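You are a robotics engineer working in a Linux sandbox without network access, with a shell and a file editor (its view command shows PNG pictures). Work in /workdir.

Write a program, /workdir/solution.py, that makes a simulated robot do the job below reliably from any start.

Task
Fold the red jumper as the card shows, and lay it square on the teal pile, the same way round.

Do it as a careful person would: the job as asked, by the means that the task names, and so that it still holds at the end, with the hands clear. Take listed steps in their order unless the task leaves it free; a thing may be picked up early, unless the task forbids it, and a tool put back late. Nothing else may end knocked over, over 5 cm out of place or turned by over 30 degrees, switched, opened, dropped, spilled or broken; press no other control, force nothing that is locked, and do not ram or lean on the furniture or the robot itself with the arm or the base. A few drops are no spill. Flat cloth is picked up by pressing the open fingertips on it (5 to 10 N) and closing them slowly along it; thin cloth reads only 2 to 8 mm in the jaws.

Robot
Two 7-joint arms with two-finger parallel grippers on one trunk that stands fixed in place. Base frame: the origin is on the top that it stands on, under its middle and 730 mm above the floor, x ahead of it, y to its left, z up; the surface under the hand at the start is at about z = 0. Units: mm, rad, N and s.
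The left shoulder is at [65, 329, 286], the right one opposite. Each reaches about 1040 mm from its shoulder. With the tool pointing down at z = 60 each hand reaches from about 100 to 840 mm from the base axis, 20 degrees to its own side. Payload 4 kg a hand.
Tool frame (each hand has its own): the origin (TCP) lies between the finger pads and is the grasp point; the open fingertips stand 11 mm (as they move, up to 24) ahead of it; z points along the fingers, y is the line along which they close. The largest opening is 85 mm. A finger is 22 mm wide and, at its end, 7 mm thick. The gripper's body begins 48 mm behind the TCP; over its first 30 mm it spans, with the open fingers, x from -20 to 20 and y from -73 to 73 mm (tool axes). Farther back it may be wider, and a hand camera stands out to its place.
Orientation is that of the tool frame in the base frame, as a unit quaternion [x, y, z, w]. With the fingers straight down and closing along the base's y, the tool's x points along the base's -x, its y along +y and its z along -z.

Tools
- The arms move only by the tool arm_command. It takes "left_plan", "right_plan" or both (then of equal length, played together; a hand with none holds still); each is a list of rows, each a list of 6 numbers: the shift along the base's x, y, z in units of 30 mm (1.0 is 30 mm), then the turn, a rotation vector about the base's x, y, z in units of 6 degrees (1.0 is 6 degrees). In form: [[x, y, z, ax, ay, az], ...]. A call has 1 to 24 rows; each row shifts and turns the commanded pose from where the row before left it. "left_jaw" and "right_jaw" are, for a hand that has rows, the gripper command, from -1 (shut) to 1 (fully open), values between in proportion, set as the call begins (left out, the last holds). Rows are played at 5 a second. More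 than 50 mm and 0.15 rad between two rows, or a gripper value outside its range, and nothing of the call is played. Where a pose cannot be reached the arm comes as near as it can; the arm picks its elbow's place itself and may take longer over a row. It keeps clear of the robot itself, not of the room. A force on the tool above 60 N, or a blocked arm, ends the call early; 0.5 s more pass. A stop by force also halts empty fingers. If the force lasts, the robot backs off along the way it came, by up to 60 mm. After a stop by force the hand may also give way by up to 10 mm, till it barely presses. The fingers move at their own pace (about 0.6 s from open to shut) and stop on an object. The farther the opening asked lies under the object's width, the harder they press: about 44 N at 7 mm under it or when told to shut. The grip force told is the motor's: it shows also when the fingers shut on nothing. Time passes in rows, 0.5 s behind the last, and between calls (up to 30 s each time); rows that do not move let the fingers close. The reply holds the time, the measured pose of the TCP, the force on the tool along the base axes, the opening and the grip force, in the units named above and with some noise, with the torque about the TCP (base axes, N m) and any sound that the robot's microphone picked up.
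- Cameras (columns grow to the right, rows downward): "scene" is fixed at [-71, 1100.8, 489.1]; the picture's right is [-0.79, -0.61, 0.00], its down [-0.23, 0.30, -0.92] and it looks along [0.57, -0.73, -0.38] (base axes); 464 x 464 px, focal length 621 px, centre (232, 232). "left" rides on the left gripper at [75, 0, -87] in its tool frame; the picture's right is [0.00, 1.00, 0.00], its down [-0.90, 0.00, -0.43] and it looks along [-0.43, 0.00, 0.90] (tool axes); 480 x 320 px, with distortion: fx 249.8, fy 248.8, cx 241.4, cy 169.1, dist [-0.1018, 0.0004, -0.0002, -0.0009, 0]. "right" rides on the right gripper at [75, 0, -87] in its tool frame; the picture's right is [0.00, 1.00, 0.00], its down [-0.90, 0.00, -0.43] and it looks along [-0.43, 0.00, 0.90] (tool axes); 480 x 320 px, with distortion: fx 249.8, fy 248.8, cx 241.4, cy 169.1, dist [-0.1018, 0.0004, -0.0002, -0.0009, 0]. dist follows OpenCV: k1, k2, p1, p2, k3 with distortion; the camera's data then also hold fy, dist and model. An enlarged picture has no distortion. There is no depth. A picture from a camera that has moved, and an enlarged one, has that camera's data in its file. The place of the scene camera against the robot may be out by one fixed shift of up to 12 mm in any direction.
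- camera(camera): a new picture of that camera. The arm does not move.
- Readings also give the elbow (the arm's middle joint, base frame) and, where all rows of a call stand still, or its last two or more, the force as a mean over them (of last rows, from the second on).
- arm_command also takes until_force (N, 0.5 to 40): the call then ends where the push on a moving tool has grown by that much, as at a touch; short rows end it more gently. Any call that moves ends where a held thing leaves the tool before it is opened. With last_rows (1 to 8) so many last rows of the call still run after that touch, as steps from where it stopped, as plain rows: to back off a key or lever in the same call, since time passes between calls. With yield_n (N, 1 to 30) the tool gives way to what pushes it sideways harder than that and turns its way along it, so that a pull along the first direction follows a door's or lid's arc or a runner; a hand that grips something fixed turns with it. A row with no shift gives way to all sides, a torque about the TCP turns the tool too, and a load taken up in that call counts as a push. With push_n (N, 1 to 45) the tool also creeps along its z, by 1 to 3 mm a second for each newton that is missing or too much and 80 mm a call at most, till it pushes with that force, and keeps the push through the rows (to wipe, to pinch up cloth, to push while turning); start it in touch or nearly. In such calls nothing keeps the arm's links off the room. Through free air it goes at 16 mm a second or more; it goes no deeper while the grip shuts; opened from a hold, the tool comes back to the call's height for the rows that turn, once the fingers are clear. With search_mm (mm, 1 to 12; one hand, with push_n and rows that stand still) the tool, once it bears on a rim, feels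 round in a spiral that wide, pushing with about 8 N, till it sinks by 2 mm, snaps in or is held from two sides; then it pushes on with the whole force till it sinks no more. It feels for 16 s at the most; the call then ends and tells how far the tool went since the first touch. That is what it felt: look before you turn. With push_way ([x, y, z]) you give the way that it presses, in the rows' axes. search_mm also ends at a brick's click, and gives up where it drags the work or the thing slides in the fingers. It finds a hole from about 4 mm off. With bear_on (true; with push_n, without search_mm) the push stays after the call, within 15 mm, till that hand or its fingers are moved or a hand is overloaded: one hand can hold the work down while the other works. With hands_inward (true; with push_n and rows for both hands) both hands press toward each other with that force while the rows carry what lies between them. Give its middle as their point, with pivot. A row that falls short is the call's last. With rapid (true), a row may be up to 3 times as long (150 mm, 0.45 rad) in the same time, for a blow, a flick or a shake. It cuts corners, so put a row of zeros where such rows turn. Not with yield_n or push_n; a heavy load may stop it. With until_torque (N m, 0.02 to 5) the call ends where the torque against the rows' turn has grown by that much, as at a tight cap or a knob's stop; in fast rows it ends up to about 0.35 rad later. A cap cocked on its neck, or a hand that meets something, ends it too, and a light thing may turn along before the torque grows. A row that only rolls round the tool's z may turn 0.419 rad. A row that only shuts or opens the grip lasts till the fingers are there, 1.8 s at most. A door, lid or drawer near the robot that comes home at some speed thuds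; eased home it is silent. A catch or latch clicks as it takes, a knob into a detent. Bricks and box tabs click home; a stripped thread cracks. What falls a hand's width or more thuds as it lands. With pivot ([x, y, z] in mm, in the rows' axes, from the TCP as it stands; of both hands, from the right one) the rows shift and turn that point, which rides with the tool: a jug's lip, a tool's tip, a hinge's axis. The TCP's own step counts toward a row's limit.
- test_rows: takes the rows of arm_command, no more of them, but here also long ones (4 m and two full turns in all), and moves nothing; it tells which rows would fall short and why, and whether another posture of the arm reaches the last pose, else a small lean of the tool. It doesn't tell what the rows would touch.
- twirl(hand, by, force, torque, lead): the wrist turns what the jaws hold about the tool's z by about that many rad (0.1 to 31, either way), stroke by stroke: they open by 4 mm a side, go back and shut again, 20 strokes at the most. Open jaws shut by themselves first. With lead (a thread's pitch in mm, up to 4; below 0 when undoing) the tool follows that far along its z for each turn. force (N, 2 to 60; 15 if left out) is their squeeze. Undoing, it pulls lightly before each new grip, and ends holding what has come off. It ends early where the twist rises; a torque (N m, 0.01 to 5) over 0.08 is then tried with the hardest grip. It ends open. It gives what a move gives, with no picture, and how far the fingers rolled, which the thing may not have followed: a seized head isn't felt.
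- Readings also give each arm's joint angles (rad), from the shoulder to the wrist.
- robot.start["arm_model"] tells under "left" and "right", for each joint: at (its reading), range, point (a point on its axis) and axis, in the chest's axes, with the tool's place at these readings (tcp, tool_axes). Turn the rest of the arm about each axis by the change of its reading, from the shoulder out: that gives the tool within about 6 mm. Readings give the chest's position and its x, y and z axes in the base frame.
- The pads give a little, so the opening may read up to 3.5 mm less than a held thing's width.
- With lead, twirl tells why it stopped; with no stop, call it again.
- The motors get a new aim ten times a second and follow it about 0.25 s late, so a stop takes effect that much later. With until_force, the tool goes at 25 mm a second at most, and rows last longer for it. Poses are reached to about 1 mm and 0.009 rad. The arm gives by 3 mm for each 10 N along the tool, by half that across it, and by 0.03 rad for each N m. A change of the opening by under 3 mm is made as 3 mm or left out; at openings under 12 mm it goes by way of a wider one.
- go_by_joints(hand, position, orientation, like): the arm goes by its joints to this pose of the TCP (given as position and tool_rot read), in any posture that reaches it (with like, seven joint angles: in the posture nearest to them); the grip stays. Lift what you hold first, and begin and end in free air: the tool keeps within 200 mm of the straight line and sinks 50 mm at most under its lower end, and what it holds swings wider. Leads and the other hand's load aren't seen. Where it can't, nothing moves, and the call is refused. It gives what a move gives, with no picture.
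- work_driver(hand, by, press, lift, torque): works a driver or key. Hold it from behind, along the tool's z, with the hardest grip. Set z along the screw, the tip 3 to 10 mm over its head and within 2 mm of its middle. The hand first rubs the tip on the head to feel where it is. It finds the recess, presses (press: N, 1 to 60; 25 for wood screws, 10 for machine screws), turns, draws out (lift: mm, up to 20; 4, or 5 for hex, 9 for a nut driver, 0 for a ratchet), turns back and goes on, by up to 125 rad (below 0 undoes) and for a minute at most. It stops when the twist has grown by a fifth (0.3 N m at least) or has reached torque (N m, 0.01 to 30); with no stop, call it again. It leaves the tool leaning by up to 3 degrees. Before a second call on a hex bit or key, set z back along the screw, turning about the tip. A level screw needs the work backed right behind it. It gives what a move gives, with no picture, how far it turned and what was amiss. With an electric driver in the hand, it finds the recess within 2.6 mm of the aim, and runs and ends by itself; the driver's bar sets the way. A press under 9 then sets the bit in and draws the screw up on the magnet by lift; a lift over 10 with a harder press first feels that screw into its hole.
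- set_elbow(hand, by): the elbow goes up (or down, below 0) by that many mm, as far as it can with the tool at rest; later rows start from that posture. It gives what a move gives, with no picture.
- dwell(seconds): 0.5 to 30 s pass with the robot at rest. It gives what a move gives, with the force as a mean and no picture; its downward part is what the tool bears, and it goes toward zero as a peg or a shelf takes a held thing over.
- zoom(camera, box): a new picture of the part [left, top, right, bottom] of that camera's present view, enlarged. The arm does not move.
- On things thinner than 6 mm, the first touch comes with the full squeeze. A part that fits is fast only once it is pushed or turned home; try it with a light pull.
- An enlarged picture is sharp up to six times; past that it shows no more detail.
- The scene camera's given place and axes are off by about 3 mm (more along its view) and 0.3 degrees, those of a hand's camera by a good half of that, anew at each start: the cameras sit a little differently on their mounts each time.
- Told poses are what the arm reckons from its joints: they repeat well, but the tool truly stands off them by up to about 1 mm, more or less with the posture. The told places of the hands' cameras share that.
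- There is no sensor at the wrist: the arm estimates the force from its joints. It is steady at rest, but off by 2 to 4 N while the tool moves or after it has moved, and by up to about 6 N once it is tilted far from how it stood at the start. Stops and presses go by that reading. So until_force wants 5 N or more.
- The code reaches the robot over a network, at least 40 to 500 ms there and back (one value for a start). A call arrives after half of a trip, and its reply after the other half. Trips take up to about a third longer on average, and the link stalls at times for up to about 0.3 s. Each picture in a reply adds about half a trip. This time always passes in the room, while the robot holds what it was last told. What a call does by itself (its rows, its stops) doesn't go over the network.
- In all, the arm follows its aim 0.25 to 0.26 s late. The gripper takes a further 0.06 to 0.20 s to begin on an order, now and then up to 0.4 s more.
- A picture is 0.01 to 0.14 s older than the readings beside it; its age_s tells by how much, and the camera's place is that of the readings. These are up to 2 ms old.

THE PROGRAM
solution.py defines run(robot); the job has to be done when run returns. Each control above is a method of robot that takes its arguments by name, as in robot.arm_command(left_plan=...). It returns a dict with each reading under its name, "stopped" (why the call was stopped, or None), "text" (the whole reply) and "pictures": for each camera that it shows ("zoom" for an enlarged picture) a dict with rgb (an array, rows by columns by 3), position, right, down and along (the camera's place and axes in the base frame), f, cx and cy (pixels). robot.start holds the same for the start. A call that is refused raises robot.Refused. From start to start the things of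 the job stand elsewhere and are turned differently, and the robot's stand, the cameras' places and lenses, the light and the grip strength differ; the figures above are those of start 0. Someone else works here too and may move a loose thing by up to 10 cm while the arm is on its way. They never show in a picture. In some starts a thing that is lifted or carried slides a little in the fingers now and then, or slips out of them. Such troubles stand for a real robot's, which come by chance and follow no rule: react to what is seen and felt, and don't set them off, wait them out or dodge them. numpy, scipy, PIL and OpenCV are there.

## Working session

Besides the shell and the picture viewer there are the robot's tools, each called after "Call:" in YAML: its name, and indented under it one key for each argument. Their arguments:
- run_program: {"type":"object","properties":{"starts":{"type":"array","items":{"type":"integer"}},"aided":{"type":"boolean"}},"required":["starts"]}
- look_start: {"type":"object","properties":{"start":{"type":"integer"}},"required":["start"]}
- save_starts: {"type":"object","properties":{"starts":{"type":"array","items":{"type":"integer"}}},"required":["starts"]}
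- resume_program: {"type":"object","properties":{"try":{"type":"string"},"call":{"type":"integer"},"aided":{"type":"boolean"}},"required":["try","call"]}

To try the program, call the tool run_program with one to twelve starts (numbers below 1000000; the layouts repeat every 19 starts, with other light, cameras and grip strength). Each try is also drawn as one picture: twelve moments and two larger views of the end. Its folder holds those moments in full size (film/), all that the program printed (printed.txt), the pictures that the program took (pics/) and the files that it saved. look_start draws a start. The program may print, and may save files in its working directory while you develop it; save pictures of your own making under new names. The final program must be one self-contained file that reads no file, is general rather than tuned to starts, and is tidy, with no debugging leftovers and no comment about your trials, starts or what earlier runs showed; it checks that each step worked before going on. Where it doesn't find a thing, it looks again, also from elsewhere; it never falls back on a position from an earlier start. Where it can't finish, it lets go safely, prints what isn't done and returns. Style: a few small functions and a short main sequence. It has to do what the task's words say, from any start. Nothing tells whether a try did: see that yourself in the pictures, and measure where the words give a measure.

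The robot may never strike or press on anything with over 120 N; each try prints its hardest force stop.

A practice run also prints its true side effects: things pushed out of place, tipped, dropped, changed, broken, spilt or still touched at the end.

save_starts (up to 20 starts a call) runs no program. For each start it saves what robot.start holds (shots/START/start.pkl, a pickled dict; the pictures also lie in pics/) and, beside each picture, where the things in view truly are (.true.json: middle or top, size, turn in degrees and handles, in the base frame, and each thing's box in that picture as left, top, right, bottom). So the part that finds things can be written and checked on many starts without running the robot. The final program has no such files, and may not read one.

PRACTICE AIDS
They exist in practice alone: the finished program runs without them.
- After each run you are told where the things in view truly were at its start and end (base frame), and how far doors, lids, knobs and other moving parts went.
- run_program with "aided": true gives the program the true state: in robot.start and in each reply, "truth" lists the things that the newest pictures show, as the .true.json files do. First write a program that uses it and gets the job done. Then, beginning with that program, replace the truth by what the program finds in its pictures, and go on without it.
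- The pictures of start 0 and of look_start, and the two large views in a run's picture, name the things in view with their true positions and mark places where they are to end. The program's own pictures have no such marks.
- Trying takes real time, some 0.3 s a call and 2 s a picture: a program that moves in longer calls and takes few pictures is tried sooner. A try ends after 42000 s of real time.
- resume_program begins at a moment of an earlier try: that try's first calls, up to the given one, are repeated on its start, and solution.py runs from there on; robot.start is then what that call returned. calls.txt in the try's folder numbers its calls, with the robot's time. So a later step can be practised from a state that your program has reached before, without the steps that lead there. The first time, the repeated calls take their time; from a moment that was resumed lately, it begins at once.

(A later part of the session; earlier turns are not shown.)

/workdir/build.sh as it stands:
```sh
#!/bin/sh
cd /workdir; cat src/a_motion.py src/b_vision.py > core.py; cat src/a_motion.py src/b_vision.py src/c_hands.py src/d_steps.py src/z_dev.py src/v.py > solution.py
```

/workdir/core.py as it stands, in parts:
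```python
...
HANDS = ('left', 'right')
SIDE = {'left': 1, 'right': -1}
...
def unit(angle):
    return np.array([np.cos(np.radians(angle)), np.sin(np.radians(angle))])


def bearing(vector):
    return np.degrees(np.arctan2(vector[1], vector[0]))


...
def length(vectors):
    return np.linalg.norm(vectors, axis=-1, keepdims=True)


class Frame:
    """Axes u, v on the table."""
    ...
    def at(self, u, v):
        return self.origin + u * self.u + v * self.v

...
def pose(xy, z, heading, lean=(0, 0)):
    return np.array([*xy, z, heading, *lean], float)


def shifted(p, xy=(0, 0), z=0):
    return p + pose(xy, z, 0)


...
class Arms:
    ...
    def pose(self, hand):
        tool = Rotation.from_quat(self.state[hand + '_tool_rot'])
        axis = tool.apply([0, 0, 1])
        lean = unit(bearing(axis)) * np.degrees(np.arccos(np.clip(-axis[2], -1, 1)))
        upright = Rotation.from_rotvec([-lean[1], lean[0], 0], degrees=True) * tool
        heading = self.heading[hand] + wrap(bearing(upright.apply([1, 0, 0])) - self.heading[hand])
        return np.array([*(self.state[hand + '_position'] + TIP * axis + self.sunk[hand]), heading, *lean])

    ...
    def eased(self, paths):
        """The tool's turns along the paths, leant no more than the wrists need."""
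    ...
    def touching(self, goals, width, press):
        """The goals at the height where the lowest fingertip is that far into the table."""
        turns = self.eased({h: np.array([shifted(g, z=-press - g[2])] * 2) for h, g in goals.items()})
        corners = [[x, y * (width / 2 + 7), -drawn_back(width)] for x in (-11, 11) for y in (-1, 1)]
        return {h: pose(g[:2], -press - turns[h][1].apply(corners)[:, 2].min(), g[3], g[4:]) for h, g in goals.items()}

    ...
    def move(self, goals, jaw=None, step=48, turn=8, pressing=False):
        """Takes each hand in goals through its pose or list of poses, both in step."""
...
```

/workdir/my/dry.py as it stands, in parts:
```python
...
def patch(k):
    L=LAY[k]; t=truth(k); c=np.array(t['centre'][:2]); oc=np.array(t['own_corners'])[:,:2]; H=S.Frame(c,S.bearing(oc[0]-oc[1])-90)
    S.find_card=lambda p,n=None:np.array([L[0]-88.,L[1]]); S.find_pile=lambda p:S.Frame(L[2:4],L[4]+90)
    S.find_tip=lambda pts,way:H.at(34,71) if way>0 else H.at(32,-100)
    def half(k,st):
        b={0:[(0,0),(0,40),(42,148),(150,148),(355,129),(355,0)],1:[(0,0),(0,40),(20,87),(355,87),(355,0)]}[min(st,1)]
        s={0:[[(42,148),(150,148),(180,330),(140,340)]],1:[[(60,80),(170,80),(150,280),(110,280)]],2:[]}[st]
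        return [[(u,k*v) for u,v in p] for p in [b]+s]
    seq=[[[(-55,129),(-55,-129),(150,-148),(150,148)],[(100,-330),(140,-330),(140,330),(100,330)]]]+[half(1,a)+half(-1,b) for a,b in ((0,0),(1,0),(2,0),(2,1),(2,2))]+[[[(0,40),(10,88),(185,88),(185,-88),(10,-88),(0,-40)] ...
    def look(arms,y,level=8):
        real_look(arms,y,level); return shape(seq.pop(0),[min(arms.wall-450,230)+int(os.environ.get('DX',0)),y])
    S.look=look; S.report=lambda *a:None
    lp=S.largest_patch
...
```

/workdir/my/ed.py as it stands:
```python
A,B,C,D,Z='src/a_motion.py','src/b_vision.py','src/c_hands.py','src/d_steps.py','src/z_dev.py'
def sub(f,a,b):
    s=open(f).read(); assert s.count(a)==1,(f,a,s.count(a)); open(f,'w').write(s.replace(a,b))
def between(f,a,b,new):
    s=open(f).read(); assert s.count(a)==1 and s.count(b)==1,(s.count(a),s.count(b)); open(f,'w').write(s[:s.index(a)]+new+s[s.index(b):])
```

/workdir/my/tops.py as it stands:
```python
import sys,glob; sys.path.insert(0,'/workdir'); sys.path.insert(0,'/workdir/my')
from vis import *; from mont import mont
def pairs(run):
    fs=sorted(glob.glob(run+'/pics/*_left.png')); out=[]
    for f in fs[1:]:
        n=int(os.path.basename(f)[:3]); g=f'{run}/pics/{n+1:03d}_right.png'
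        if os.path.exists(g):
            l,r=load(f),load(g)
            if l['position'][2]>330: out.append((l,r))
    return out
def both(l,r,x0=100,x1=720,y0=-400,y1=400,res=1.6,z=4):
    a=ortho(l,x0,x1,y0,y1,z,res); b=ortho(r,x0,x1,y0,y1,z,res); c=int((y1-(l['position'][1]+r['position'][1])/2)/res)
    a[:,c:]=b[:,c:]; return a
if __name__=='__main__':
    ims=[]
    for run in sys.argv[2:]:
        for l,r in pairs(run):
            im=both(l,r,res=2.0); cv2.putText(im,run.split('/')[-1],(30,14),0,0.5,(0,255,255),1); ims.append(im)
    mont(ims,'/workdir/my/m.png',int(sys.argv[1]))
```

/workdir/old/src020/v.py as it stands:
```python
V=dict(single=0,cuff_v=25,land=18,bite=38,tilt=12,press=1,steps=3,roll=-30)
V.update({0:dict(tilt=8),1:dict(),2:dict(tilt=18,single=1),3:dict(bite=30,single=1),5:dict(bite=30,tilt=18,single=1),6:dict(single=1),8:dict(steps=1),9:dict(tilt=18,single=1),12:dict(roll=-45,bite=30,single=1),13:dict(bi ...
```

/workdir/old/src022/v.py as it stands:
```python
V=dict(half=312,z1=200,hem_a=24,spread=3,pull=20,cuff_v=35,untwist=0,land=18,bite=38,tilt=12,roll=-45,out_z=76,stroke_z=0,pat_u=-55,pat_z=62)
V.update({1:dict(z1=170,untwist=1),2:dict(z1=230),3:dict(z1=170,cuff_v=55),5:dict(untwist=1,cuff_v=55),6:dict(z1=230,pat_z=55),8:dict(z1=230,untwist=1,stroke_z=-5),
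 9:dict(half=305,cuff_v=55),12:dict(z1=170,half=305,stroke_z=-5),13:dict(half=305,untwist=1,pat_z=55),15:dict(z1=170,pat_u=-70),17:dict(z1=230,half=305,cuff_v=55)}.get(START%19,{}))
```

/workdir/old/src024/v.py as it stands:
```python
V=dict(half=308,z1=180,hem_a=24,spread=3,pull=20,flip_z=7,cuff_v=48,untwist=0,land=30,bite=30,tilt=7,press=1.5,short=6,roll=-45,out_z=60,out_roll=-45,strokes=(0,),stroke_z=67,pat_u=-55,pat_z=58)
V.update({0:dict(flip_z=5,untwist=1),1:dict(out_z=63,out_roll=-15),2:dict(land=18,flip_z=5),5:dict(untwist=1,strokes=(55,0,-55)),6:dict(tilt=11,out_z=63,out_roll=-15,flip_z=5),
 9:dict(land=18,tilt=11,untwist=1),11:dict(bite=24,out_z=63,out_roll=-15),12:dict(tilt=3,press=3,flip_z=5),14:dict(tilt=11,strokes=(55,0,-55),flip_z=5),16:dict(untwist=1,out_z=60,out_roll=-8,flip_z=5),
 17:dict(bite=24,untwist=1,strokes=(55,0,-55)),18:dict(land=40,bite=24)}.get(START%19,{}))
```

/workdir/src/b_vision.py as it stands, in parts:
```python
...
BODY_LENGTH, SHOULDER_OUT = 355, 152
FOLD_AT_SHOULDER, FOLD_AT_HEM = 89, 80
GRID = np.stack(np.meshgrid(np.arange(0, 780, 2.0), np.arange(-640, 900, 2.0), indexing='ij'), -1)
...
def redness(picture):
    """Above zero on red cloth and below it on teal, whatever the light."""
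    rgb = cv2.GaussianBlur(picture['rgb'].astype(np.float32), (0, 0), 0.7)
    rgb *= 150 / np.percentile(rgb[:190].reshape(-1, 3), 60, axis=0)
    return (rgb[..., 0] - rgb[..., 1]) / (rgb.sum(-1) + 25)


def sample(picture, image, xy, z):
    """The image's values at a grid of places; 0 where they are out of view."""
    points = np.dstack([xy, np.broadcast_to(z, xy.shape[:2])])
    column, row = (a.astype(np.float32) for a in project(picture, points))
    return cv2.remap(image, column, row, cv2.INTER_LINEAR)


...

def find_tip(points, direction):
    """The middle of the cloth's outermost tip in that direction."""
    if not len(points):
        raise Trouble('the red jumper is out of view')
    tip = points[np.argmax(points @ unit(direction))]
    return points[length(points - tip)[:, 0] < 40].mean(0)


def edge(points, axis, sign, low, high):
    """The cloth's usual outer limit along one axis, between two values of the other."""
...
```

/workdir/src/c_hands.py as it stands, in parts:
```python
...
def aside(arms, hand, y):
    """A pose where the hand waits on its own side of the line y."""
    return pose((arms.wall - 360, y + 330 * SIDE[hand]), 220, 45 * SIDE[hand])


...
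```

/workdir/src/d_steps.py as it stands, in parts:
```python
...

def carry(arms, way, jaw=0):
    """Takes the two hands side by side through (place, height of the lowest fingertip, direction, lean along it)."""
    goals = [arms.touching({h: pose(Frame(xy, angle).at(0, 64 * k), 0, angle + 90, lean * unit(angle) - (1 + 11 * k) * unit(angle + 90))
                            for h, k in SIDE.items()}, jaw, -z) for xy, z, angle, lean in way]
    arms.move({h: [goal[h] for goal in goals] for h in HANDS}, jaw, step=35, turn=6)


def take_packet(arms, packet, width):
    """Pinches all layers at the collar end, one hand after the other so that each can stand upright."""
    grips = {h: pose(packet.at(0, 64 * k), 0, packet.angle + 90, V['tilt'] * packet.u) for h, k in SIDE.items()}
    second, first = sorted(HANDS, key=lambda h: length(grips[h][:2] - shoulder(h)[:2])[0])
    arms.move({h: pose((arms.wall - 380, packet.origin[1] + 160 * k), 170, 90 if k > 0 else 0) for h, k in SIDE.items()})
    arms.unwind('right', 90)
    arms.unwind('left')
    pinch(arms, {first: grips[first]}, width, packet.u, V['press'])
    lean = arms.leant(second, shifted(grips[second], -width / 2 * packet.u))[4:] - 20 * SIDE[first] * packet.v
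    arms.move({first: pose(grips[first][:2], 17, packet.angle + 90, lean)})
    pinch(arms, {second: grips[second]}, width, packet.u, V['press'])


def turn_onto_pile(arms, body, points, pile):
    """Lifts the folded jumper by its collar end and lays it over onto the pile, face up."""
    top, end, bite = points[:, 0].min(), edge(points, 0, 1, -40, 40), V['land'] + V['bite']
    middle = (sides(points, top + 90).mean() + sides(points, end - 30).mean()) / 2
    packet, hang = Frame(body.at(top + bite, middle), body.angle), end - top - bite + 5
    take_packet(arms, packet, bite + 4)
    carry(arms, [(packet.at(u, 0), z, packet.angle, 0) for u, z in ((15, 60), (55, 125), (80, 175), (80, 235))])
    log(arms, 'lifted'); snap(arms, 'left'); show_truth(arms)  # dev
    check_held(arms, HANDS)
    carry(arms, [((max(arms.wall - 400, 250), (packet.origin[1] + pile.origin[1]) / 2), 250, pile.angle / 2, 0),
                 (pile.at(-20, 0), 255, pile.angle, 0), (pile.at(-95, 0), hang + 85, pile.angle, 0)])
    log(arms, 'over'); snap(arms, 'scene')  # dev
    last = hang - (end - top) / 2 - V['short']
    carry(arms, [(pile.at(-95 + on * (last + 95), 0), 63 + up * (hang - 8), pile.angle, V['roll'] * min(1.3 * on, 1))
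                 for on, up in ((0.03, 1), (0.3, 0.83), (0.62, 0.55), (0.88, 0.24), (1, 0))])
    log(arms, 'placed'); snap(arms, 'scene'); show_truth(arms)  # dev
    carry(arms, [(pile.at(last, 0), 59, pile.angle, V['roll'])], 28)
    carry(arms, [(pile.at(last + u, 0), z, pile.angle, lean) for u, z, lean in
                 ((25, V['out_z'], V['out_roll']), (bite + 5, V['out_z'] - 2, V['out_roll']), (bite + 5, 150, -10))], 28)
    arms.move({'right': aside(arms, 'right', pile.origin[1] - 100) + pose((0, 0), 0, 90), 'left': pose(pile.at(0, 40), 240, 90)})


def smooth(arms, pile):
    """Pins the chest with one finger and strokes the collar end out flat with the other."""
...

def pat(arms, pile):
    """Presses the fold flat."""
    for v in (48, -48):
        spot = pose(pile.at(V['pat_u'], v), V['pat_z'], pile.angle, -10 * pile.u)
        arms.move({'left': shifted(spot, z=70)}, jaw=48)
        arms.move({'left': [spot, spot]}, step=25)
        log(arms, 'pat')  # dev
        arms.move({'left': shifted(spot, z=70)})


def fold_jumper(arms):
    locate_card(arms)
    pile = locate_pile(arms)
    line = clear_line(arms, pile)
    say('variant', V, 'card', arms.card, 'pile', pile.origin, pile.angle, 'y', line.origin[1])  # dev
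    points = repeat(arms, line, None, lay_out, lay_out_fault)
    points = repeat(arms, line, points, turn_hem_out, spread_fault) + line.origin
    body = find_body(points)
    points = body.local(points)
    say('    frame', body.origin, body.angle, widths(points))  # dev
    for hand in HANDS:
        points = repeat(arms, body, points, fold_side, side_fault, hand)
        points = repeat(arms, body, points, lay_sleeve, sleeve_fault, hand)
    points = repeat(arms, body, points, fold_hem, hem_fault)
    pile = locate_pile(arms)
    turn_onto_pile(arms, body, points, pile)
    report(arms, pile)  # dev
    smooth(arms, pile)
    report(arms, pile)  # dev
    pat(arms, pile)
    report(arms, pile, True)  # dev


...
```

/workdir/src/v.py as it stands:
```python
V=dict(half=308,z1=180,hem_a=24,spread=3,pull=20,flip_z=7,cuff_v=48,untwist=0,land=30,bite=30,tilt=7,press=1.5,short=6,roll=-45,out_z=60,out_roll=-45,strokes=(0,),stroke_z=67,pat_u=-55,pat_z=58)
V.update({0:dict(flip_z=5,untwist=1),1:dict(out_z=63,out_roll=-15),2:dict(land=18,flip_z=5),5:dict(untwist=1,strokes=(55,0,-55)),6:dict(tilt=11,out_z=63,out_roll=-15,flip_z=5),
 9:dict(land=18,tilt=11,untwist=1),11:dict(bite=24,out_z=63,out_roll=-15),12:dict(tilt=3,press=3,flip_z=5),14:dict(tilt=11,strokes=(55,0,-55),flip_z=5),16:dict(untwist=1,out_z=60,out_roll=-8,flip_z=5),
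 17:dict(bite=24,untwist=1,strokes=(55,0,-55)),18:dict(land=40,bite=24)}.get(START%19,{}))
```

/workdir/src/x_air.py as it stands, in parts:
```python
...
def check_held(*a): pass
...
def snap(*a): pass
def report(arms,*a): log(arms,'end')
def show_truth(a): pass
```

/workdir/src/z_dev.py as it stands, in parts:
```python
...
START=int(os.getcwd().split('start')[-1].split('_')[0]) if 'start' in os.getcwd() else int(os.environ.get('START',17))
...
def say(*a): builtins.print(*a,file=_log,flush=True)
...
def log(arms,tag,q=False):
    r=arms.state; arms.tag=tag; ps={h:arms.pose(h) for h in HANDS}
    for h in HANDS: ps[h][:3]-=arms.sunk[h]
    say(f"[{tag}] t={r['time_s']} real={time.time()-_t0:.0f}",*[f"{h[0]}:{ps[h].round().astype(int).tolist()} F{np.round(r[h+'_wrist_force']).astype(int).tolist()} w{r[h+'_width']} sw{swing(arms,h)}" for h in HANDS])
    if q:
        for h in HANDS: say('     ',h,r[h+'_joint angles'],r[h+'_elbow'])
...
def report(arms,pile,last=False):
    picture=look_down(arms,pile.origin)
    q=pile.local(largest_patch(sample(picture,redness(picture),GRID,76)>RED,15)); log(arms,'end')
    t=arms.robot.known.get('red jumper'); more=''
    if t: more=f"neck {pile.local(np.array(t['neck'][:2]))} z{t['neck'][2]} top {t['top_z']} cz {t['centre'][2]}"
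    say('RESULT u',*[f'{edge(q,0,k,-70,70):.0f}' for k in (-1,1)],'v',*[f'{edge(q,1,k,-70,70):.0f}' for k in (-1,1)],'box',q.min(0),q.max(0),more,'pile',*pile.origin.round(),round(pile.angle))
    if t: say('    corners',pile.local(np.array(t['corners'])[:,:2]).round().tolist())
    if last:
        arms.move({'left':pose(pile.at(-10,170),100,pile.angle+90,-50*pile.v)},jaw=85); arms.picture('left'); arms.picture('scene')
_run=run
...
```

```bash
cd /workdir && python3 - <<'E'
import sys; sys.path.insert(0,'my')
from ed import *
sub(B,"FOLD_AT_SHOULDER, FOLD_AT_HEM = 89, 80","FOLD_AT_SHOULDER, FOLD_AT_HEM = 92, 84")
sub(B,"def find_tip(",'''def find_band(picture, pile):
    """How far along the pile the upper line of the red jumper's band lies, and how it is turned."""
    red, local = sample(picture, redness(picture), GRID, 78), pile.local(GRID)
    inside = (abs(local + [10, 0]) < 60).all(-1)
    band = local[inside & (red < 0.6 * np.median(red[inside]))]
    left, right = edge(band, 0, 1, 16, 56), edge(band, 0, 1, -56, -16)
    return (left + right) / 2, bearing([72, right - left])


def find_tip(''')
between(D,"def carry(","def take_packet(",'''def carry(arms, way, jaw=0):
    """Takes the hands side by side through (place, height, direction, lean along it, how far the cloth is laid over).

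    A leaning hand holds the cloth by one corner of its fingertips, so that corner is put in place.
    """
    goals = {h: [] for h in HANDS}
    for xy, z, angle, lean, over in way:
        frame, (up, ahead) = Frame(xy, angle), unit(90 * over)
        poses = {h: pose(frame.at(0, V['apart'] * k), z, angle + 90, lean * frame.u - (1 + 11 * k) * frame.v) for h, k in SIDE.items()}
        turns, resting = arms.eased({h: np.array([p, p]) for h, p in poses.items()}), arms.touching(poses, jaw, -z)
        for h, p in poses.items():
            corner = V['corner'] * abs(turns[h][1].apply([1, 0, 0]) @ [*(ahead * frame.u), up])
            lag = corner * ahead + over * V['lag'] * abs(turns[h][1].apply([1, 0, 0])[2])
            goals[h].append(shifted(p, -lag * frame.u, over * (resting[h][2] - z) - corner * up))
    arms.move(goals, jaw, step=35, turn=6)


''')
sub(D,"packet.at(0, 64 * k), 0, packet.angle + 90, V['tilt']","packet.at(0, 65 * k), 0, packet.angle + 90, V['tilt']")
between(D,"    carry(arms, [(packet.at(u, 0), z","def pat(",'''    carry(arms, [(packet.at(u, 0), z, packet.angle, 0, 0) for u, z in ((15, 65), (55, 130), (80, 180), (80, 240))])
    log(arms, 'lifted'); snap(arms, 'left'); show_truth(arms)  # dev
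    check_held(arms, HANDS)
    pile, down = Frame(pile.at(0, -3), pile.angle), V['down']
    carry(arms, [((max(arms.wall - 400, 250), (packet.origin[1] + pile.origin[1]) / 2), 255, pile.angle / 2, 0, 0),
                 (pile.at(-20, 0), 260, pile.angle, 0, 0), (pile.at(down, 0), hang + 90, pile.angle, 0, 0)])
    log(arms, 'over'); snap(arms, 'scene')  # dev
    last = down + hang + V['more']
    carry(arms, [(pile.at(down + on * (last - down), 0), 63 + up * (hang - 4), pile.angle, V['roll'] * min(1.3 * on, 1), on)
                 for on, up in ((0.03, 1), (0.3, 0.83), (0.62, 0.55), (0.88, 0.24), (1, 0))])
    log(arms, 'placed'); snap(arms, 'scene'); show_truth(arms)  # dev
    carry(arms, [(pile.at(last, 0), 59, pile.angle, V['roll'], 1)], 28)
    carry(arms, [(pile.at(last + u, 0), z, pile.angle, lean, 1) for u, z, lean in
                 ((25, V['out_z'], V['out_roll']), (bite + 5, V['out_z'] - 2, V['out_roll']), (bite + 5, 150, -10))], 28)
    arms.move({'right': aside(arms, 'right', pile.origin[1] - 100) + pose((0, 0), 0, 90), 'left': pose(pile.at(0, 40), 240, 90)})


def draw_out(arms, pile):
    """Draws the top layer toward the collar with the open fingertips, which rolls the fold out to length."""
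    for _ in range(3):
        line, skew = find_band(report(arms, pile), pile)
        pull = V['line'] - line
        say('    band', round(line), round(skew))  # dev
        if pull < 6:
            return
        skew = np.clip(skew, -pull, pull)
        start, end = (arms.touching({'left': pose(pile.at(u + V['draw_u'], 0), 0, pile.angle + turn, -6 * pile.u)}, 85, -V['draw_z'])['left']
                      for u, turn in ((line, skew), (line + pull + 2, 0)))
        arms.move({'left': [shifted(start, z=90), start, start]}, jaw=85)
        log(arms, 'press')  # dev
        arms.move({'left': end}, step=12)
        log(arms, 'drew')  # dev
        arms.move({'left': shifted(end, z=80)})


''')
sub(D,"""    report(arms, pile)  # dev
    smooth(arms, pile)
    report(arms, pile)  # dev
""","""    draw_out(arms, pile)
""")
sub(Z,"""    if last:
""","""    if not last: return picture
    else:
""")
open('src/v.py','w').write('''V=dict(half=308,z1=180,hem_a=24,spread=3,pull=20,flip_z=6,cuff_v=38,untwist=0,land=30,bite=30,tilt=7,press=1.5,apart=66,corner=14,lag=6,down=-108,more=0,roll=-45,out_z=61,out_roll=-12,line=8,draw_u=35,draw_z=59,pat_u=-55,pat_z=59)
V.update({0:dict(corner=11,lag=0),1:dict(draw_z=61),13:dict(corner=20,lag=10),9:dict(corner=20,lag=10,land=40),14:dict(draw_z=57),17:dict(corner=17,lag=14),
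 3:dict(land=42),8:dict(land=42,bite=24,draw_z=57),15:dict(draw_u=55),2:dict(down=-114,draw_u=15),16:dict(land=52,bite=26),6:dict(down=-114,draw_z=61)}.get(START%19,{}))
''')
E
./build.sh && sed -i 's/S.look=look; S.report=lambda \*a:None/S.look=look; S.report=lambda *a:None; _b=[(-20,8),(7,0)]; S.find_band=lambda *a:_b.pop(0)/' my/dry.py && cat build.sh && python3 my/dry.py 17 2>&1 | tail -22 | cut -c1-200; Q=1 python3 my/dry.py 0 2 6 9 13 2>&1 | cut -c1-180 | grep -v -E "fault|variant|tips|hem|frame|band" | tail -30
```

```text
#!/bin/sh
cd /workdir; cat src/a_motion.py src/b_vision.py > core.py; cat src/a_motion.py src/b_vision.py src/c_hands.py src/d_steps.py src/z_dev.py src/v.py > solution.py
[shut] t=0.0 real=8 l:[559, 52, 2, 90, -6, -10] F[0, 0, 0] w7 sw0 r:[559, -72, 2, -90, -6, 10] F[0, 0, 0] w7 sw0
   KIN left [319.  56. 125.] [224. 109. 416.] 304 [ 0.93  0.29 -0.    2.34  0.67  0.23 -3.14] gap 167 []
[laid] t=0.0 real=8 l:[286, 52, 23, 90, 21, -9] F[0, 0, 0] w7 sw0 r:[286, -72, 23, -91, 20, 6] F[0, 0, 0] w7 sw0
   KIN left [265.  77. 146.] [189. 108. 445.] 302 [ 1.05  0.18  0.    2.34  0.39  0.44 -2.96] gap 173 []
[look] t=0.0 real=8 l:[350, 120, 380, 90, 0, 6] F[0, 0, 0] w40.0 sw0 r:[350, -140, 380, -90, 0, -6] F[0, 0, 0] w40.0 sw0
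    fold_hem fault -39 30:89/-89 55:89/-89 100:89/-89 160:89/-89 ends 0 186
   KIN left [255.  55.  70.] [217.  55. 378.] 330 [ 1.05  0.46 -0.    2.25  0.29  0.38 -2.89] gap 264 []
[down] t=0.0 real=9 l:[258, 55, -3, 90, 7, 0] F[0, 0, 0] w64.0 sw0 r:[365, -170, 170, 90, 0, 0] F[0, 0, 0] w40.0 sw0
   KIN left [287.  55.  23.] [249.  55. 331.] 337 [ 0.97  0.61 -0.    2.23  0.42  0.25 -2.94] gap 251 []
[shut] t=0.0 real=9 l:[290, 55, -1, 90, 7, 0] F[0, 0, 0] w7 sw0 r:[365, -170, 170, 90, 0, 0] F[0, 0, 0] w40.0 sw0
[down] t=0.0 real=9 l:[290, 55, 17, 90, 7, -20] F[0, 0, 0] w7 sw0 r:[258, -75, -3, 90, 7, 0] F[0, 0, 0] w64.0 sw0
[shut] t=0.0 real=9 l:[290, 55, 17, 90, 7, -20] F[0, 0, 0] w7 sw0 r:[290, -75, -1, 90, 7, 0] F[0, 0, 0] w7 sw0
[lifted] t=0.0 real=10 l:[370, 56, 236, 90, 0, -12] F[0, 0, 0] w7 sw0 r:[370, -76, 237, 90, 0, 10] F[0, 0, 0] w7 sw0
[over] t=0.0 real=10 l:[258, 787, 218, 65, -5, -11] F[0, 0, 0] w7 sw0 r:[202, 667, 208, 68, -6, 64] F[0, 0, 0] w7 sw0
[placed] t=0.0 real=11 l:[375, 732, 68, 64, -37, 9] F[0, 0, 0] w7 sw0 r:[307, 618, 74, 48, -8, 60] F[0, 0, 0] w7 sw0
    band -20 8
[press] t=0.0 real=12 l:[343, 678, 48, -17, -5, 3] F[0, 0, 0] w85.0 sw0 r:[385, 251, 220, 45, 0, 0] F[0, 0, 0] w28.0 sw0
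[drew] t=0.0 real=12 l:[370, 665, 47, -25, -5, 3] F[0, 0, 0] w85.0 sw0 r:[385, 251, 220, 45, 0, 0] F[0, 0, 0] w28.0 sw0
    band 7 0
[pat] t=0.0 real=13 l:[299, 751, 59, -25, -9, 4] F[0, 0, 0] w48.0 sw0 r:[385, 251, 220, 45, 0, 0] F[0, 0, 0] w28.0 sw0
[pat] t=0.0 real=13 l:[259, 664, 59, -25, -9, 4] F[0, 0, 0] w48.0 sw0 r:[385, 251, 220, 45, 0, 0] F[0, 0, 0] w28.0 sw0
rows 657
   KIN left [255. -71.  20.] [217. -71. 328.] 433 [ 1.2   0.72 -0.    1.91  0.25  0.48 -2.99] gap 241 []
rows 658
===== 6
   KIN right [ 366. -280.  333.] [ 365. -280.  643.] 472 [0.16 0.   0.   1.77 0.   1.36 2.98] gap 344 []
   KIN right [ 187. -310.   28.] [ 242. -149.  287.] 256 [ 0.78  0.73 -0.    2.49  0.52  0.51 -2.94] gap 154 []
   KIN left [ 556. -330.  126.] [ 398. -297.  391.] 720 [ 1.08  1.25 -0.    0.41  0.45  1.15 -1.14] gap 134 []
   KIN left [ 342. -143.  137.] [259. -90. 431.] 486 [ 1.13  0.58 -0.    1.72  0.31  0.59 -2.94] gap 167 []
   KIN left [ 261. -127.  140.] [174. -87. 435.] 457 [ 1.3   0.51 -0.    1.83  0.41  0.64  3.12] gap 177 []
   KIN left [ 255. -143.  170.] [ 217. -143.  478.] 534 [ 1.25  0.58 -0.    1.53  0.14  1.   -2.89] gap 244 []
   KIN left [ 255. -143.   20.] [ 217. -143.  328.] 500 [ 1.25  0.81 -0.    1.67  0.2   0.63 -2.98] gap 268 []
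   KIN left [ 287. -134.   30.] [250. -13. 313.] 393 [ 1.06  0.71  0.    2.05 -1.9   0.09 -0.75] gap 331 []
rows 652
===== 9
   KIN left [181. 166. 141.] [158. 114. 446.] 286 [ 1.15  0.14 -0.    2.39  0.2   0.75 -2.86] gap 174 []
   KIN left [198. 166.  25.] [180. 108. 330.] 256 [1.07 0.56 0.   2.49 0.56 0.27 3.1 ] gap 182 []
   KIN left [319. 123. 125.] [224. 176. 416.] 260 [ 0.75  0.21 -0.    2.48  0.68  0.14 -2.98] gap 167 []
   KIN left [255. 119. 121.] [171. 121. 420.] 272 [1.08 0.21 0.   2.44 0.61 0.42 3.06] gap 150 []
   KIN right [287. -15.  34.] [250. -86. 334.] 313 [ 0.91  0.58 -0.    2.31 -1.74  0.05  2.4 ] gap 300 []
   KIN left [255. 121.  70.] [217. 121. 378.] 277 [ 0.93  0.39  0.    2.42  0.37  0.27 -2.85] gap 177 []
   KIN left [287. 121.  23.] [249. 121. 331.] 286 [ 0.83  0.57 -0.    2.4   0.78  0.13  3.1 ] gap 170 []
rows 654
===== 13
   KIN left [180. 149. 108.] [156. 106. 414.] 276 [ 1.17  0.25 -0.    2.43  0.24  0.58 -2.87] gap 180 []
   KIN left [197. 149.  25.] [173. 105. 331.] 256 [ 1.1   0.56 -0.    2.49  0.62  0.23  3.06] gap 179 []
   KIN left [319. 105. 125.] [224. 158. 416.] 271 [ 0.81  0.23 -0.    2.44  0.7   0.16 -3.05] gap 167 []
   KIN left [254. 102. 121.] [161. 114. 416.] 272 [ 1.13  0.23 -0.    2.44  0.72  0.39  2.9 ] gap 153 []
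   KIN right [287. -31.  34.] [ 250. -102.  334.] 301 [ 0.88  0.57  0.    2.35 -2.16  0.07  2.85] gap 299 []
   KIN left [255. 105.  70.] [217. 105. 378.] 290 [ 0.96  0.41 -0.    2.38  0.35  0.3  -2.86] gap 177 []
   KIN left [287. 105.  23.] [249. 105. 331.] 297 [ 0.87  0.58 -0.    2.36  0.64  0.16 -3.08] gap 170 []
rows 650
```

```bash
cd /workdir && cp -r src old/src025
```

```text
(no output)
```

Call:
run_program:
  starts: [437,438,439,440,443,445,446,450,451,452,453,454]
  aided: true

```text
start 437: the program ran to its end; ended at 324 s after 149 calls; force stops 0; side effects: none; picture: runs/025_start437/film.png
truly, at the start (base frame, mm): red jumper middle [374.0, 121.0, 24.0], its own corners (two of the hem, then the upper outer ends) [[390.0, 217.0, 5.0], [460.0, 32.0, 3.0], [397.0, 77.0, 9.0], [319.0, 117.0, 3.0]], the middle of its top edge [440.0, 143.0, 1.0], 20% lying open
truly, at the end (base frame, mm): red jumper middle [257.0, 609.0, 65.0], its own corners (two of the hem, then the upper outer ends) [[247.0, 589.0, 56.0], [242.0, 591.0, 70.0], [331.0, 602.0, 57.0], [294.0, 654.0, 60.0]], the middle of its top edge [360.0, 639.0, 54.0], 22% lying open; folded teal jumper middle [288.0, 611.0, 38.0], turned -74.0 degrees; folded teal jumper middle [289.0, 633.0, 13.0], turned -77.0 degrees; folding card middle [558.0, 605.0, 133.0], turned -88.0 degrees

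start 438: the program ran to its end; ended at 276 s after 136 calls; force stops 0; side effects: none; picture: runs/025_start438/film.png
truly, at the start (base frame, mm): red jumper middle [493.0, 283.0, 24.0], its own corners (two of the hem, then the upper outer ends) [[519.0, 377.0, 5.0], [569.0, 186.0, 3.0], [512.0, 237.0, 9.0], [439.0, 285.0, 3.0]], the middle of its top edge [561.0, 298.0, 1.0], 20% lying open; folded teal jumper middle [336.0, 649.0, 38.0], turned -54.0 degrees; folding card middle [610.0, 670.0, 133.0], turned -90.0 degrees; folded teal jumper middle [338.0, 664.0, 13.0], turned -56.0 degrees
truly, at the end (base frame, mm): red jumper middle [314.0, 632.0, 66.0], its own corners (two of the hem, then the upper outer ends) [[295.0, 601.0, 71.0], [300.0, 632.0, 69.0], [392.0, 657.0, 56.0], [312.0, 719.0, 67.0]], the middle of its top edge [386.0, 697.0, 66.0], 22% lying open; folded teal jumper middle [336.0, 649.0, 38.0], turned -54.0 degrees; folded teal jumper middle [338.0, 664.0, 13.0], turned -56.0 degrees; folding card middle [610.0, 670.0, 133.0], turned -90.0 degrees

start 439: the program ran to its end; ended at 374 s after 176 calls; force stops 0; side effects: none; picture: runs/025_start439/film.png
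truly, at the start (base frame, mm): red jumper middle [384.0, -32.0, 24.0], its own corners (two of the hem, then the upper outer ends) [[404.0, 64.0, 5.0], [466.0, -124.0, 3.0], [405.0, -76.0, 9.0], [329.0, -33.0, 3.0]], the middle of its top edge [451.0, -12.0, 1.0], 20% lying open; folding card middle [554.0, 309.0, 133.0], turned -91.0 degrees
truly, at the end (base frame, mm): red jumper middle [237.0, 430.0, 67.0], its own corners (two of the hem, then the upper outer ends) [[268.0, 361.0, 60.0], [232.0, 458.0, 72.0], [239.0, 381.0, 75.0], [286.0, 438.0, 56.0]], the middle of its top edge [306.0, 386.0, 64.0], 20% lying open; folded teal jumper middle [274.0, 418.0, 38.0], turned -115.0 degrees; folded teal jumper middle [278.0, 421.0, 13.0], turned -118.0 degrees; folding card middle [554.0, 309.0, 133.0], turned -91.0 degrees

start 440: the program ran to its end; ended at 306 s after 149 calls; force stops 0; side effects: none; picture: runs/025_start440/film.png
truly, at the start (base frame, mm): red jumper middle [531.0, 22.0, 24.0], its own corners (two of the hem, then the upper outer ends) [[514.0, 119.0, 5.0], [641.0, -33.0, 3.0], [567.0, -11.0, 9.0], [480.0, 1.0, 3.0]], the middle of its top edge [586.0, 65.0, 1.0], 20% lying open; folding card middle [605.0, 410.0, 133.0], turned -89.0 degrees; folded teal jumper middle [326.0, 434.0, 38.0], turned -102.0 degrees; folded teal jumper middle [333.0, 440.0, 13.0], turned -105.0 degrees
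truly, at the end (base frame, mm): red jumper middle [292.0, 450.0, 65.0], its own corners (two of the hem, then the upper outer ends) [[250.0, 418.0, 72.0], [268.0, 460.0, 72.0], [357.0, 419.0, 57.0], [366.0, 471.0, 59.0]], the middle of its top edge [407.0, 432.0, 53.0], 25% lying open; folded teal jumper middle [326.0, 434.0, 38.0], turned -102.0 degrees; folded teal jumper middle [333.0, 440.0, 13.0], turned -105.0 degrees; folding card middle [605.0, 410.0, 133.0], turned -89.0 degrees

start 443: the program ran to its end; ended at 378 s after 175 calls; force stops 0; side effects: none; picture: runs/025_start443/film.png
truly, at the start (base frame, mm): red jumper middle [479.0, -91.0, 24.0], its own corners (two of the hem, then the upper outer ends) [[520.0, -2.0, 5.0], [540.0, -199.0, 3.0], [491.0, -139.0, 9.0], [426.0, -80.0, 3.0]], the middle of its top edge [549.0, -86.0, 1.0], 20% lying open; folded teal jumper middle [331.0, 268.0, 38.0], turned -66.0 degrees; folding card middle [614.0, 325.0, 133.0], turned -89.0 degrees; folded teal jumper middle [331.0, 287.0, 13.0], turned -69.0 degrees
truly, at the end (base frame, mm): red jumper middle [323.0, 214.0, 56.0], its own corners (two of the hem, then the upper outer ends) [[365.0, 174.0, 17.0], [396.0, 89.0, 5.0], [329.0, 242.0, 69.0], [318.0, 294.0, 58.0]], the middle of its top edge [365.0, 290.0, 53.0], 25% lying open; folded teal jumper middle [331.0, 268.0, 38.0], turned -66.0 degrees; folded teal jumper middle [331.0, 287.0, 13.0], turned -69.0 degrees; folding card middle [614.0, 325.0, 133.0], turned -89.0 degrees

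start 445: the program ran to its end; ended at 355 s after 163 calls; force stops 0; side effects: none; picture: runs/025_start445/film.png
truly, at the start (base frame, mm): red jumper middle [486.0, -28.0, 24.0], its own corners (two of the hem, then the upper outer ends) [[475.0, 69.0, 5.0], [593.0, -89.0, 3.0], [520.0, -63.0, 9.0], [434.0, -46.0, 3.0]], the middle of its top edge [544.0, 12.0, 1.0], 20% lying open; folding card middle [614.0, 417.0, 133.0], turned -91.0 degrees; folded teal jumper middle [334.0, 461.0, 38.0], turned -109.0 degrees; folded teal jumper middle [339.0, 465.0, 13.0], turned -112.0 degrees
truly, at the end (base frame, mm): red jumper middle [291.0, 500.0, 68.0], its own corners (two of the hem, then the upper outer ends) [[274.0, 502.0, 83.0], [269.0, 549.0, 75.0], [333.0, 398.0, 52.0], [354.0, 483.0, 52.0]], the middle of its top edge [401.0, 454.0, 53.0], 22% lying open; folded teal jumper middle [335.0, 461.0, 38.0], turned -109.0 degrees; folded teal jumper middle [339.0, 465.0, 13.0], turned -112.0 degrees; folding card middle [614.0, 417.0, 133.0], turned -91.0 degrees

start 446: the program ran to its end; ended at 289 s after 140 calls; force stops 0; side effects: none; picture: runs/025_start446/film.png
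truly, at the start (base frame, mm): red jumper middle [459.0, 272.0, 24.0], its own corners (two of the hem, then the upper outer ends) [[469.0, 369.0, 5.0], [550.0, 189.0, 3.0], [485.0, 230.0, 9.0], [404.0, 265.0, 3.0]], the middle of its top edge [523.0, 298.0, 1.0], 20% lying open; folded teal jumper middle [330.0, 678.0, 38.0], turned -81.0 degrees; folded teal jumper middle [332.0, 694.0, 13.0], turned -84.0 degrees; folding card middle [610.0, 702.0, 133.0], turned -90.0 degrees
truly, at the end (base frame, mm): red jumper middle [297.0, 674.0, 66.0], its own corners (two of the hem, then the upper outer ends) [[309.0, 602.0, 61.0], [276.0, 674.0, 69.0], [371.0, 674.0, 60.0], [345.0, 709.0, 60.0]], the middle of its top edge [368.0, 673.0, 85.0], 21% lying open; folded teal jumper middle [330.0, 678.0, 38.0], turned -81.0 degrees; folded teal jumper middle [332.0, 694.0, 13.0], turned -84.0 degrees; folding card middle [610.0, 702.0, 133.0], turned -90.0 degrees

start 450: the program ran to its end; ended at 325 s after 174 calls; force stops 0; side effects: none; picture: runs/025_start450/film.png
truly, at the start (base frame, mm): red jumper middle [481.0, 312.0, 24.0], its own corners (two of the hem, then the upper outer ends) [[479.0, 410.0, 5.0], [582.0, 241.0, 3.0], [512.0, 274.0, 9.0], [428.0, 298.0, 3.0]], the middle of its top edge [542.0, 346.0, 1.0], 20% lying open; folded teal jumper middle [328.0, 644.0, 38.0], turned -90.0 degrees; folded teal jumper middle [335.0, 652.0, 13.0], turned -93.0 degrees; folding card middle [605.0, 684.0, 133.0], turned -88.0 degrees
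truly, at the end (base frame, mm): red jumper middle [282.0, 669.0, 67.0], its own corners (two of the hem, then the upper outer ends) [[252.0, 637.0, 67.0], [262.0, 689.0, 71.0], [206.0, 728.0, 69.0], [354.0, 682.0, 58.0]], the middle of its top edge [364.0, 717.0, 81.0], 24% lying open; folded teal jumper middle [328.0, 644.0, 38.0], turned -90.0 degrees; folded teal jumper middle [335.0, 652.0, 13.0], turned -93.0 degrees; folding card middle [605.0, 684.0, 133.0], turned -88.0 degrees
The jumper is not folded onto the pile: the jumper does not lie as it should

start 451: the program ran to its end; ended at 324 s after 148 calls; force stops 0; side effects: none; picture: runs/025_start451/film.png
truly, at the start (base frame, mm): red jumper middle [441.0, 191.0, 24.0], its own corners (two of the hem, then the upper outer ends) [[473.0, 283.0, 5.0], [511.0, 89.0, 3.0], [457.0, 144.0, 9.0], [387.0, 196.0, 3.0]], the middle of its top edge [510.0, 202.0, 1.0], 20% lying open; folded teal jumper middle [278.0, 641.0, 38.0], turned -123.0 degrees; folding card middle [561.0, 670.0, 133.0], turned -88.0 degrees; folded teal jumper middle [285.0, 643.0, 13.0], turned -125.0 degrees
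truly, at the end (base frame, mm): red jumper middle [254.0, 667.0, 65.0], its own corners (two of the hem, then the upper outer ends) [[201.0, 650.0, 70.0], [250.0, 678.0, 63.0], [285.0, 612.0, 61.0], [323.0, 658.0, 63.0]], the middle of its top edge [346.0, 599.0, 53.0], 23% lying open; folded teal jumper middle [279.0, 640.0, 38.0], turned -123.0 degrees; folded teal jumper middle [287.0, 642.0, 13.0], turned -126.0 degrees; folding card middle [561.0, 670.0, 133.0], turned -88.0 degrees

start 452: the program ran to its end; ended at 339 s after 148 calls; force stops 0; side effects: none; picture: runs/025_start452/film.png
truly, at the start (base frame, mm): red jumper middle [530.0, -53.0, 24.0], its own corners (two of the hem, then the upper outer ends) [[553.0, 43.0, 5.0], [610.0, -147.0, 3.0], [550.0, -97.0, 9.0], [475.0, -52.0, 3.0]], the middle of its top edge [598.0, -35.0, 1.0], 20% lying open; folded teal jumper middle [320.0, 398.0, 38.0], turned -109.0 degrees; folded teal jumper middle [324.0, 402.0, 13.0], turned -112.0 degrees; folding card middle [606.0, 446.0, 133.0], turned -93.0 degrees
truly, at the end (base frame, mm): red jumper middle [292.0, 410.0, 65.0], its own corners (two of the hem, then the upper outer ends) [[318.0, 378.0, 56.0], [263.0, 402.0, 69.0], [345.0, 373.0, 56.0], [358.0, 419.0, 56.0]], the middle of its top edge [391.0, 377.0, 56.0], 22% lying open; folded teal jumper middle [320.0, 398.0, 38.0], turned -109.0 degrees; folded teal jumper middle [324.0, 402.0, 13.0], turned -112.0 degrees; folding card middle [606.0, 446.0, 133.0], turned -93.0 degrees

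start 453: the program ran to its end; ended at 300 s after 139 calls; force stops 0; side effects: none; picture: runs/025_start453/film.png
truly, at the start (base frame, mm): red jumper middle [496.0, 22.0, 24.0], its own corners (two of the hem, then the upper outer ends) [[505.0, 120.0, 5.0], [588.0, -60.0, 3.0], [522.0, -19.0, 9.0], [442.0, 15.0, 3.0]], the middle of its top edge [560.0, 49.0, 1.0], 20% lying open; folding card middle [604.0, 428.0, 133.0], turned -89.0 degrees; folded teal jumper middle [323.0, 444.0, 38.0], turned -90.0 degrees; folded teal jumper middle [329.0, 452.0, 13.0], turned -92.0 degrees
truly, at the end (base frame, mm): red jumper middle [291.0, 456.0, 66.0], its own corners (two of the hem, then the upper outer ends) [[303.0, 423.0, 60.0], [266.0, 458.0, 60.0], [361.0, 436.0, 57.0], [357.0, 480.0, 57.0]], the middle of its top edge [399.0, 461.0, 54.0], 22% lying open; folded teal jumper middle [323.0, 444.0, 38.0], turned -90.0 degrees; folded teal jumper middle [329.0, 452.0, 13.0], turned -92.0 degrees; folding card middle [604.0, 428.0, 133.0], turned -89.0 degrees

start 454: the program ran to its end; ended at 274 s after 136 calls; force stops 0; side effects: none; picture: runs/025_start454/film.png
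truly, at the start (base frame, mm): red jumper middle [502.0, 233.0, 24.0], its own corners (two of the hem, then the upper outer ends) [[504.0, 330.0, 5.0], [601.0, 158.0, 3.0], [532.0, 193.0, 9.0], [449.0, 221.0, 3.0]], the middle of its top edge [565.0, 265.0, 1.0], 20% lying open; folding card middle [610.0, 620.0, 133.0], turned -90.0 degrees; folded teal jumper middle [329.0, 684.0, 38.0], turned -115.0 degrees; folded teal jumper middle [333.0, 688.0, 13.0], turned -118.0 degrees
truly, at the end (base frame, mm): red jumper middle [288.0, 704.0, 66.0], its own corners (two of the hem, then the upper outer ends) [[288.0, 676.0, 61.0], [258.0, 709.0, 69.0], [326.0, 653.0, 56.0], [357.0, 710.0, 61.0]], the middle of its top edge [372.0, 657.0, 66.0], 21% lying open; folded teal jumper middle [329.0, 684.0, 38.0], turned -115.0 degrees; folded teal jumper middle [333.0, 688.0, 13.0], turned -118.0 degrees; folding card middle [610.0, 620.0, 133.0], turned -90.0 degrees
```

```bash
cd /workdir; for d in runs/025_*; do echo "== ${d: -3} L$(( ${d: -3} % 19 ))"; grep -E "RESULT|band|\[(press|drew)\]|TROUBLE|Trouble" $d/log.txt | sed -E 's/ t=.* l:\[[^]]*\]//; s/ w8.*//; s/ box.*neck/ neck/; s/ cz.*//' | cut -c1-110 | tr '\n' ';' | tr -s ' '; echo; done; python3 my/final.py 3 025 ""
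```

```text
== 437 L0
RESULT u -100 64 v -75 81 neck [59.4 3.2] z58.0 top 97.0; band -19 8;[press] F[0, -2, 4];[drew] F[-1, -2, 2];RESULT u -92 71 v -75 86 neck [72.5 1.6] z57.0 top 95.0; band -2 3;[press] F[-2, 0, 2];[drew] F[-3, -2, 3];RESULT u -91 74 v -74 85 neck [75. 3.] z57.0 top 95.0; band 0 3;[press] F[0, -2, 1];[drew] F[-2, -1, 2];RESULT u -93 74 v -75 84 neck [76.1 6.8] z54.0 top 90.0;
== 438 L1
RESULT u -86 71 v -95 77 neck [69.7 4. ] z66.0 top 104.0; band 3 16;RESULT u -87 72 v -95 77 neck [70.3 4.8] z66.0 top 97.0;
== 439 L2
RESULT u -100 45 v -78 82 neck [ 46.3 -18.6] z64.0 top 100.0; band 16 44; TROUBLE arm_command stopped in row 2 (left hand): the held thing left the tool; the commanded pose is now t;RESULT u -100 45 v -81 85 neck [ 44.9 -20.4] z64.0 top 95.0;
== 440 L3
RESULT u -95 69 v -98 97 neck [72.8 14.4] z53.0 top 93.0; band -3 4;[press] F[-1, 0, 1];[drew] F[-3, 1, 1];RESULT u -93 74 v -96 98 neck [77.7 15.5] z53.0 top 93.0; band 1 7;[press] F[-1, -1, 1];[drew] F[-3, 0, 1];RESULT u -93 75 v -96 98 neck [77.7 15.5] z53.0 top 93.0; band 1 7;[press] F[-1, 1, 2];[drew] F[-2, 0, 0];RESULT u -95 75 v -96 93 neck [78.7 15.7] z53.0 top 88.0;
== 443 L6
RESULT u -93 41 v -110 79 neck [40.2 0.5] z53.0 top 94.0; band 50 0;RESULT u -98 40 v -112 77 neck [39.7 -0.5] z53.0 top 89.0;
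== 445 L8
 TROUBLE arm_command stopped in row 3 (left hand): the arm was blocked (arm near the robot's body); the comm; raise Trouble(f"a move ended {miss:.0f} mm short ({self.state['stopped'] or 'out of reach'})");<run_path>.Trouble: a move ended 378 mm short (stopped in row 3 (left hand): the arm was blocked (arm near the; TROUBLE arm_command stopped in row 2 (left hand): the arm was blocked (arm near the robot's body); the comm;RESULT u -107 60 v -70 85 neck [67.6 13.7] z53.0 top 102.0; band 5 20;RESULT u -107 61 v -69 88 neck [68. 12.8] z53.0 top 96.0;
== 446 L9
 TROUBLE arm_command stopped in row 14 (right hand): the arm was blocked (upper arm on something outside); t;RESULT u -92 53 v -85 82 neck [ 28. -17.] z89.0 top 98.0; band -2 15;[press] F[-1, 0, 3];[drew] F[-3, -1, 4];RESULT u -90 61 v -87 82 neck [ 37.8 -19.5] z84.0 top 95.0; band 3 12;RESULT u -92 61 v -89 82 neck [ 39.9 -18.8] z85.0 top 89.0;
== 450 L13
 raise Trouble('the fingers did not catch the cloth');<run_path>.Trouble: the fingers did not catch the cloth;RESULT u -117 51 v -78 99 neck [37.4 68.7] z81.0 top 98.0; line, skew = find_band(report(arms, pile), pile); File "solution.py", line 336, in find_band; left, right = edge(band, 0, 1, 16, 56), edge(band, 0, 1, -56, -16); raise Trouble('the jumper does not lie as it should');<run_path>.Trouble: the jumper does not lie as it should;
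== 451 L14
RESULT u -104 57 v -78 88 neck [59.8 0.5] z55.0 top 99.0; band -24 3;[press] F[-1, 1, 5];[drew] F[0, 2, 4];RESULT u -90 73 v -80 88 neck [77.4 -4.9] z53.0 top 93.0; band 0 0;[press] F[0, 1, 4];[drew] F[-2, 2, 5];RESULT u -90 75 v -80 88 neck [79.9 -3.3] z53.0 top 93.0; band 2 0;[press] F[0, 0, 4];[drew] F[-2, 2, 3];RESULT u -92 77 v -81 89 neck [82.2 -3. ] z53.0 top 87.0;
== 452 L15
RESULT u -94 72 v -77 80 neck [70.6 -2.9] z56.0 top 96.0; band -1 2;[press] F[0, 1, 2];[drew] F[-3, 0, 1];RESULT u -94 74 v -77 80 neck [71.9 -3.6] z56.0 top 96.0; band 0 2;[press] F[-1, 1, 2];[drew] F[0, 1, 0];RESULT u -94 74 v -77 80 neck [72.8 -3.2] z56.0 top 96.0; band 0 2;[press] F[-1, 0, 2];[drew] F[-1, 2, 0];RESULT u -94 74 v -78 80 neck [72.8 -3.2] z56.0 top 90.0;
== 453 L16
RESULT u -92 72 v -71 87 neck [76.3 7.3] z57.0 top 100.0; band 0 7;[press] F[0, -1, 2];[drew] F[-1, -1, 1];RESULT u -92 74 v -71 88 neck [78.3 8.3] z57.0 top 99.0; band 2 8;RESULT u -93 73 v -71 89 neck [78.4 9.3] z54.0 top 95.0;
== 454 L17
RESULT u -108 52 v -79 82 neck [49. -7.1] z67.0 top 96.0; band 8 49;RESULT u -109 52 v -80 82 neck [49.5 -5.8] z66.0 top 92.0;
```

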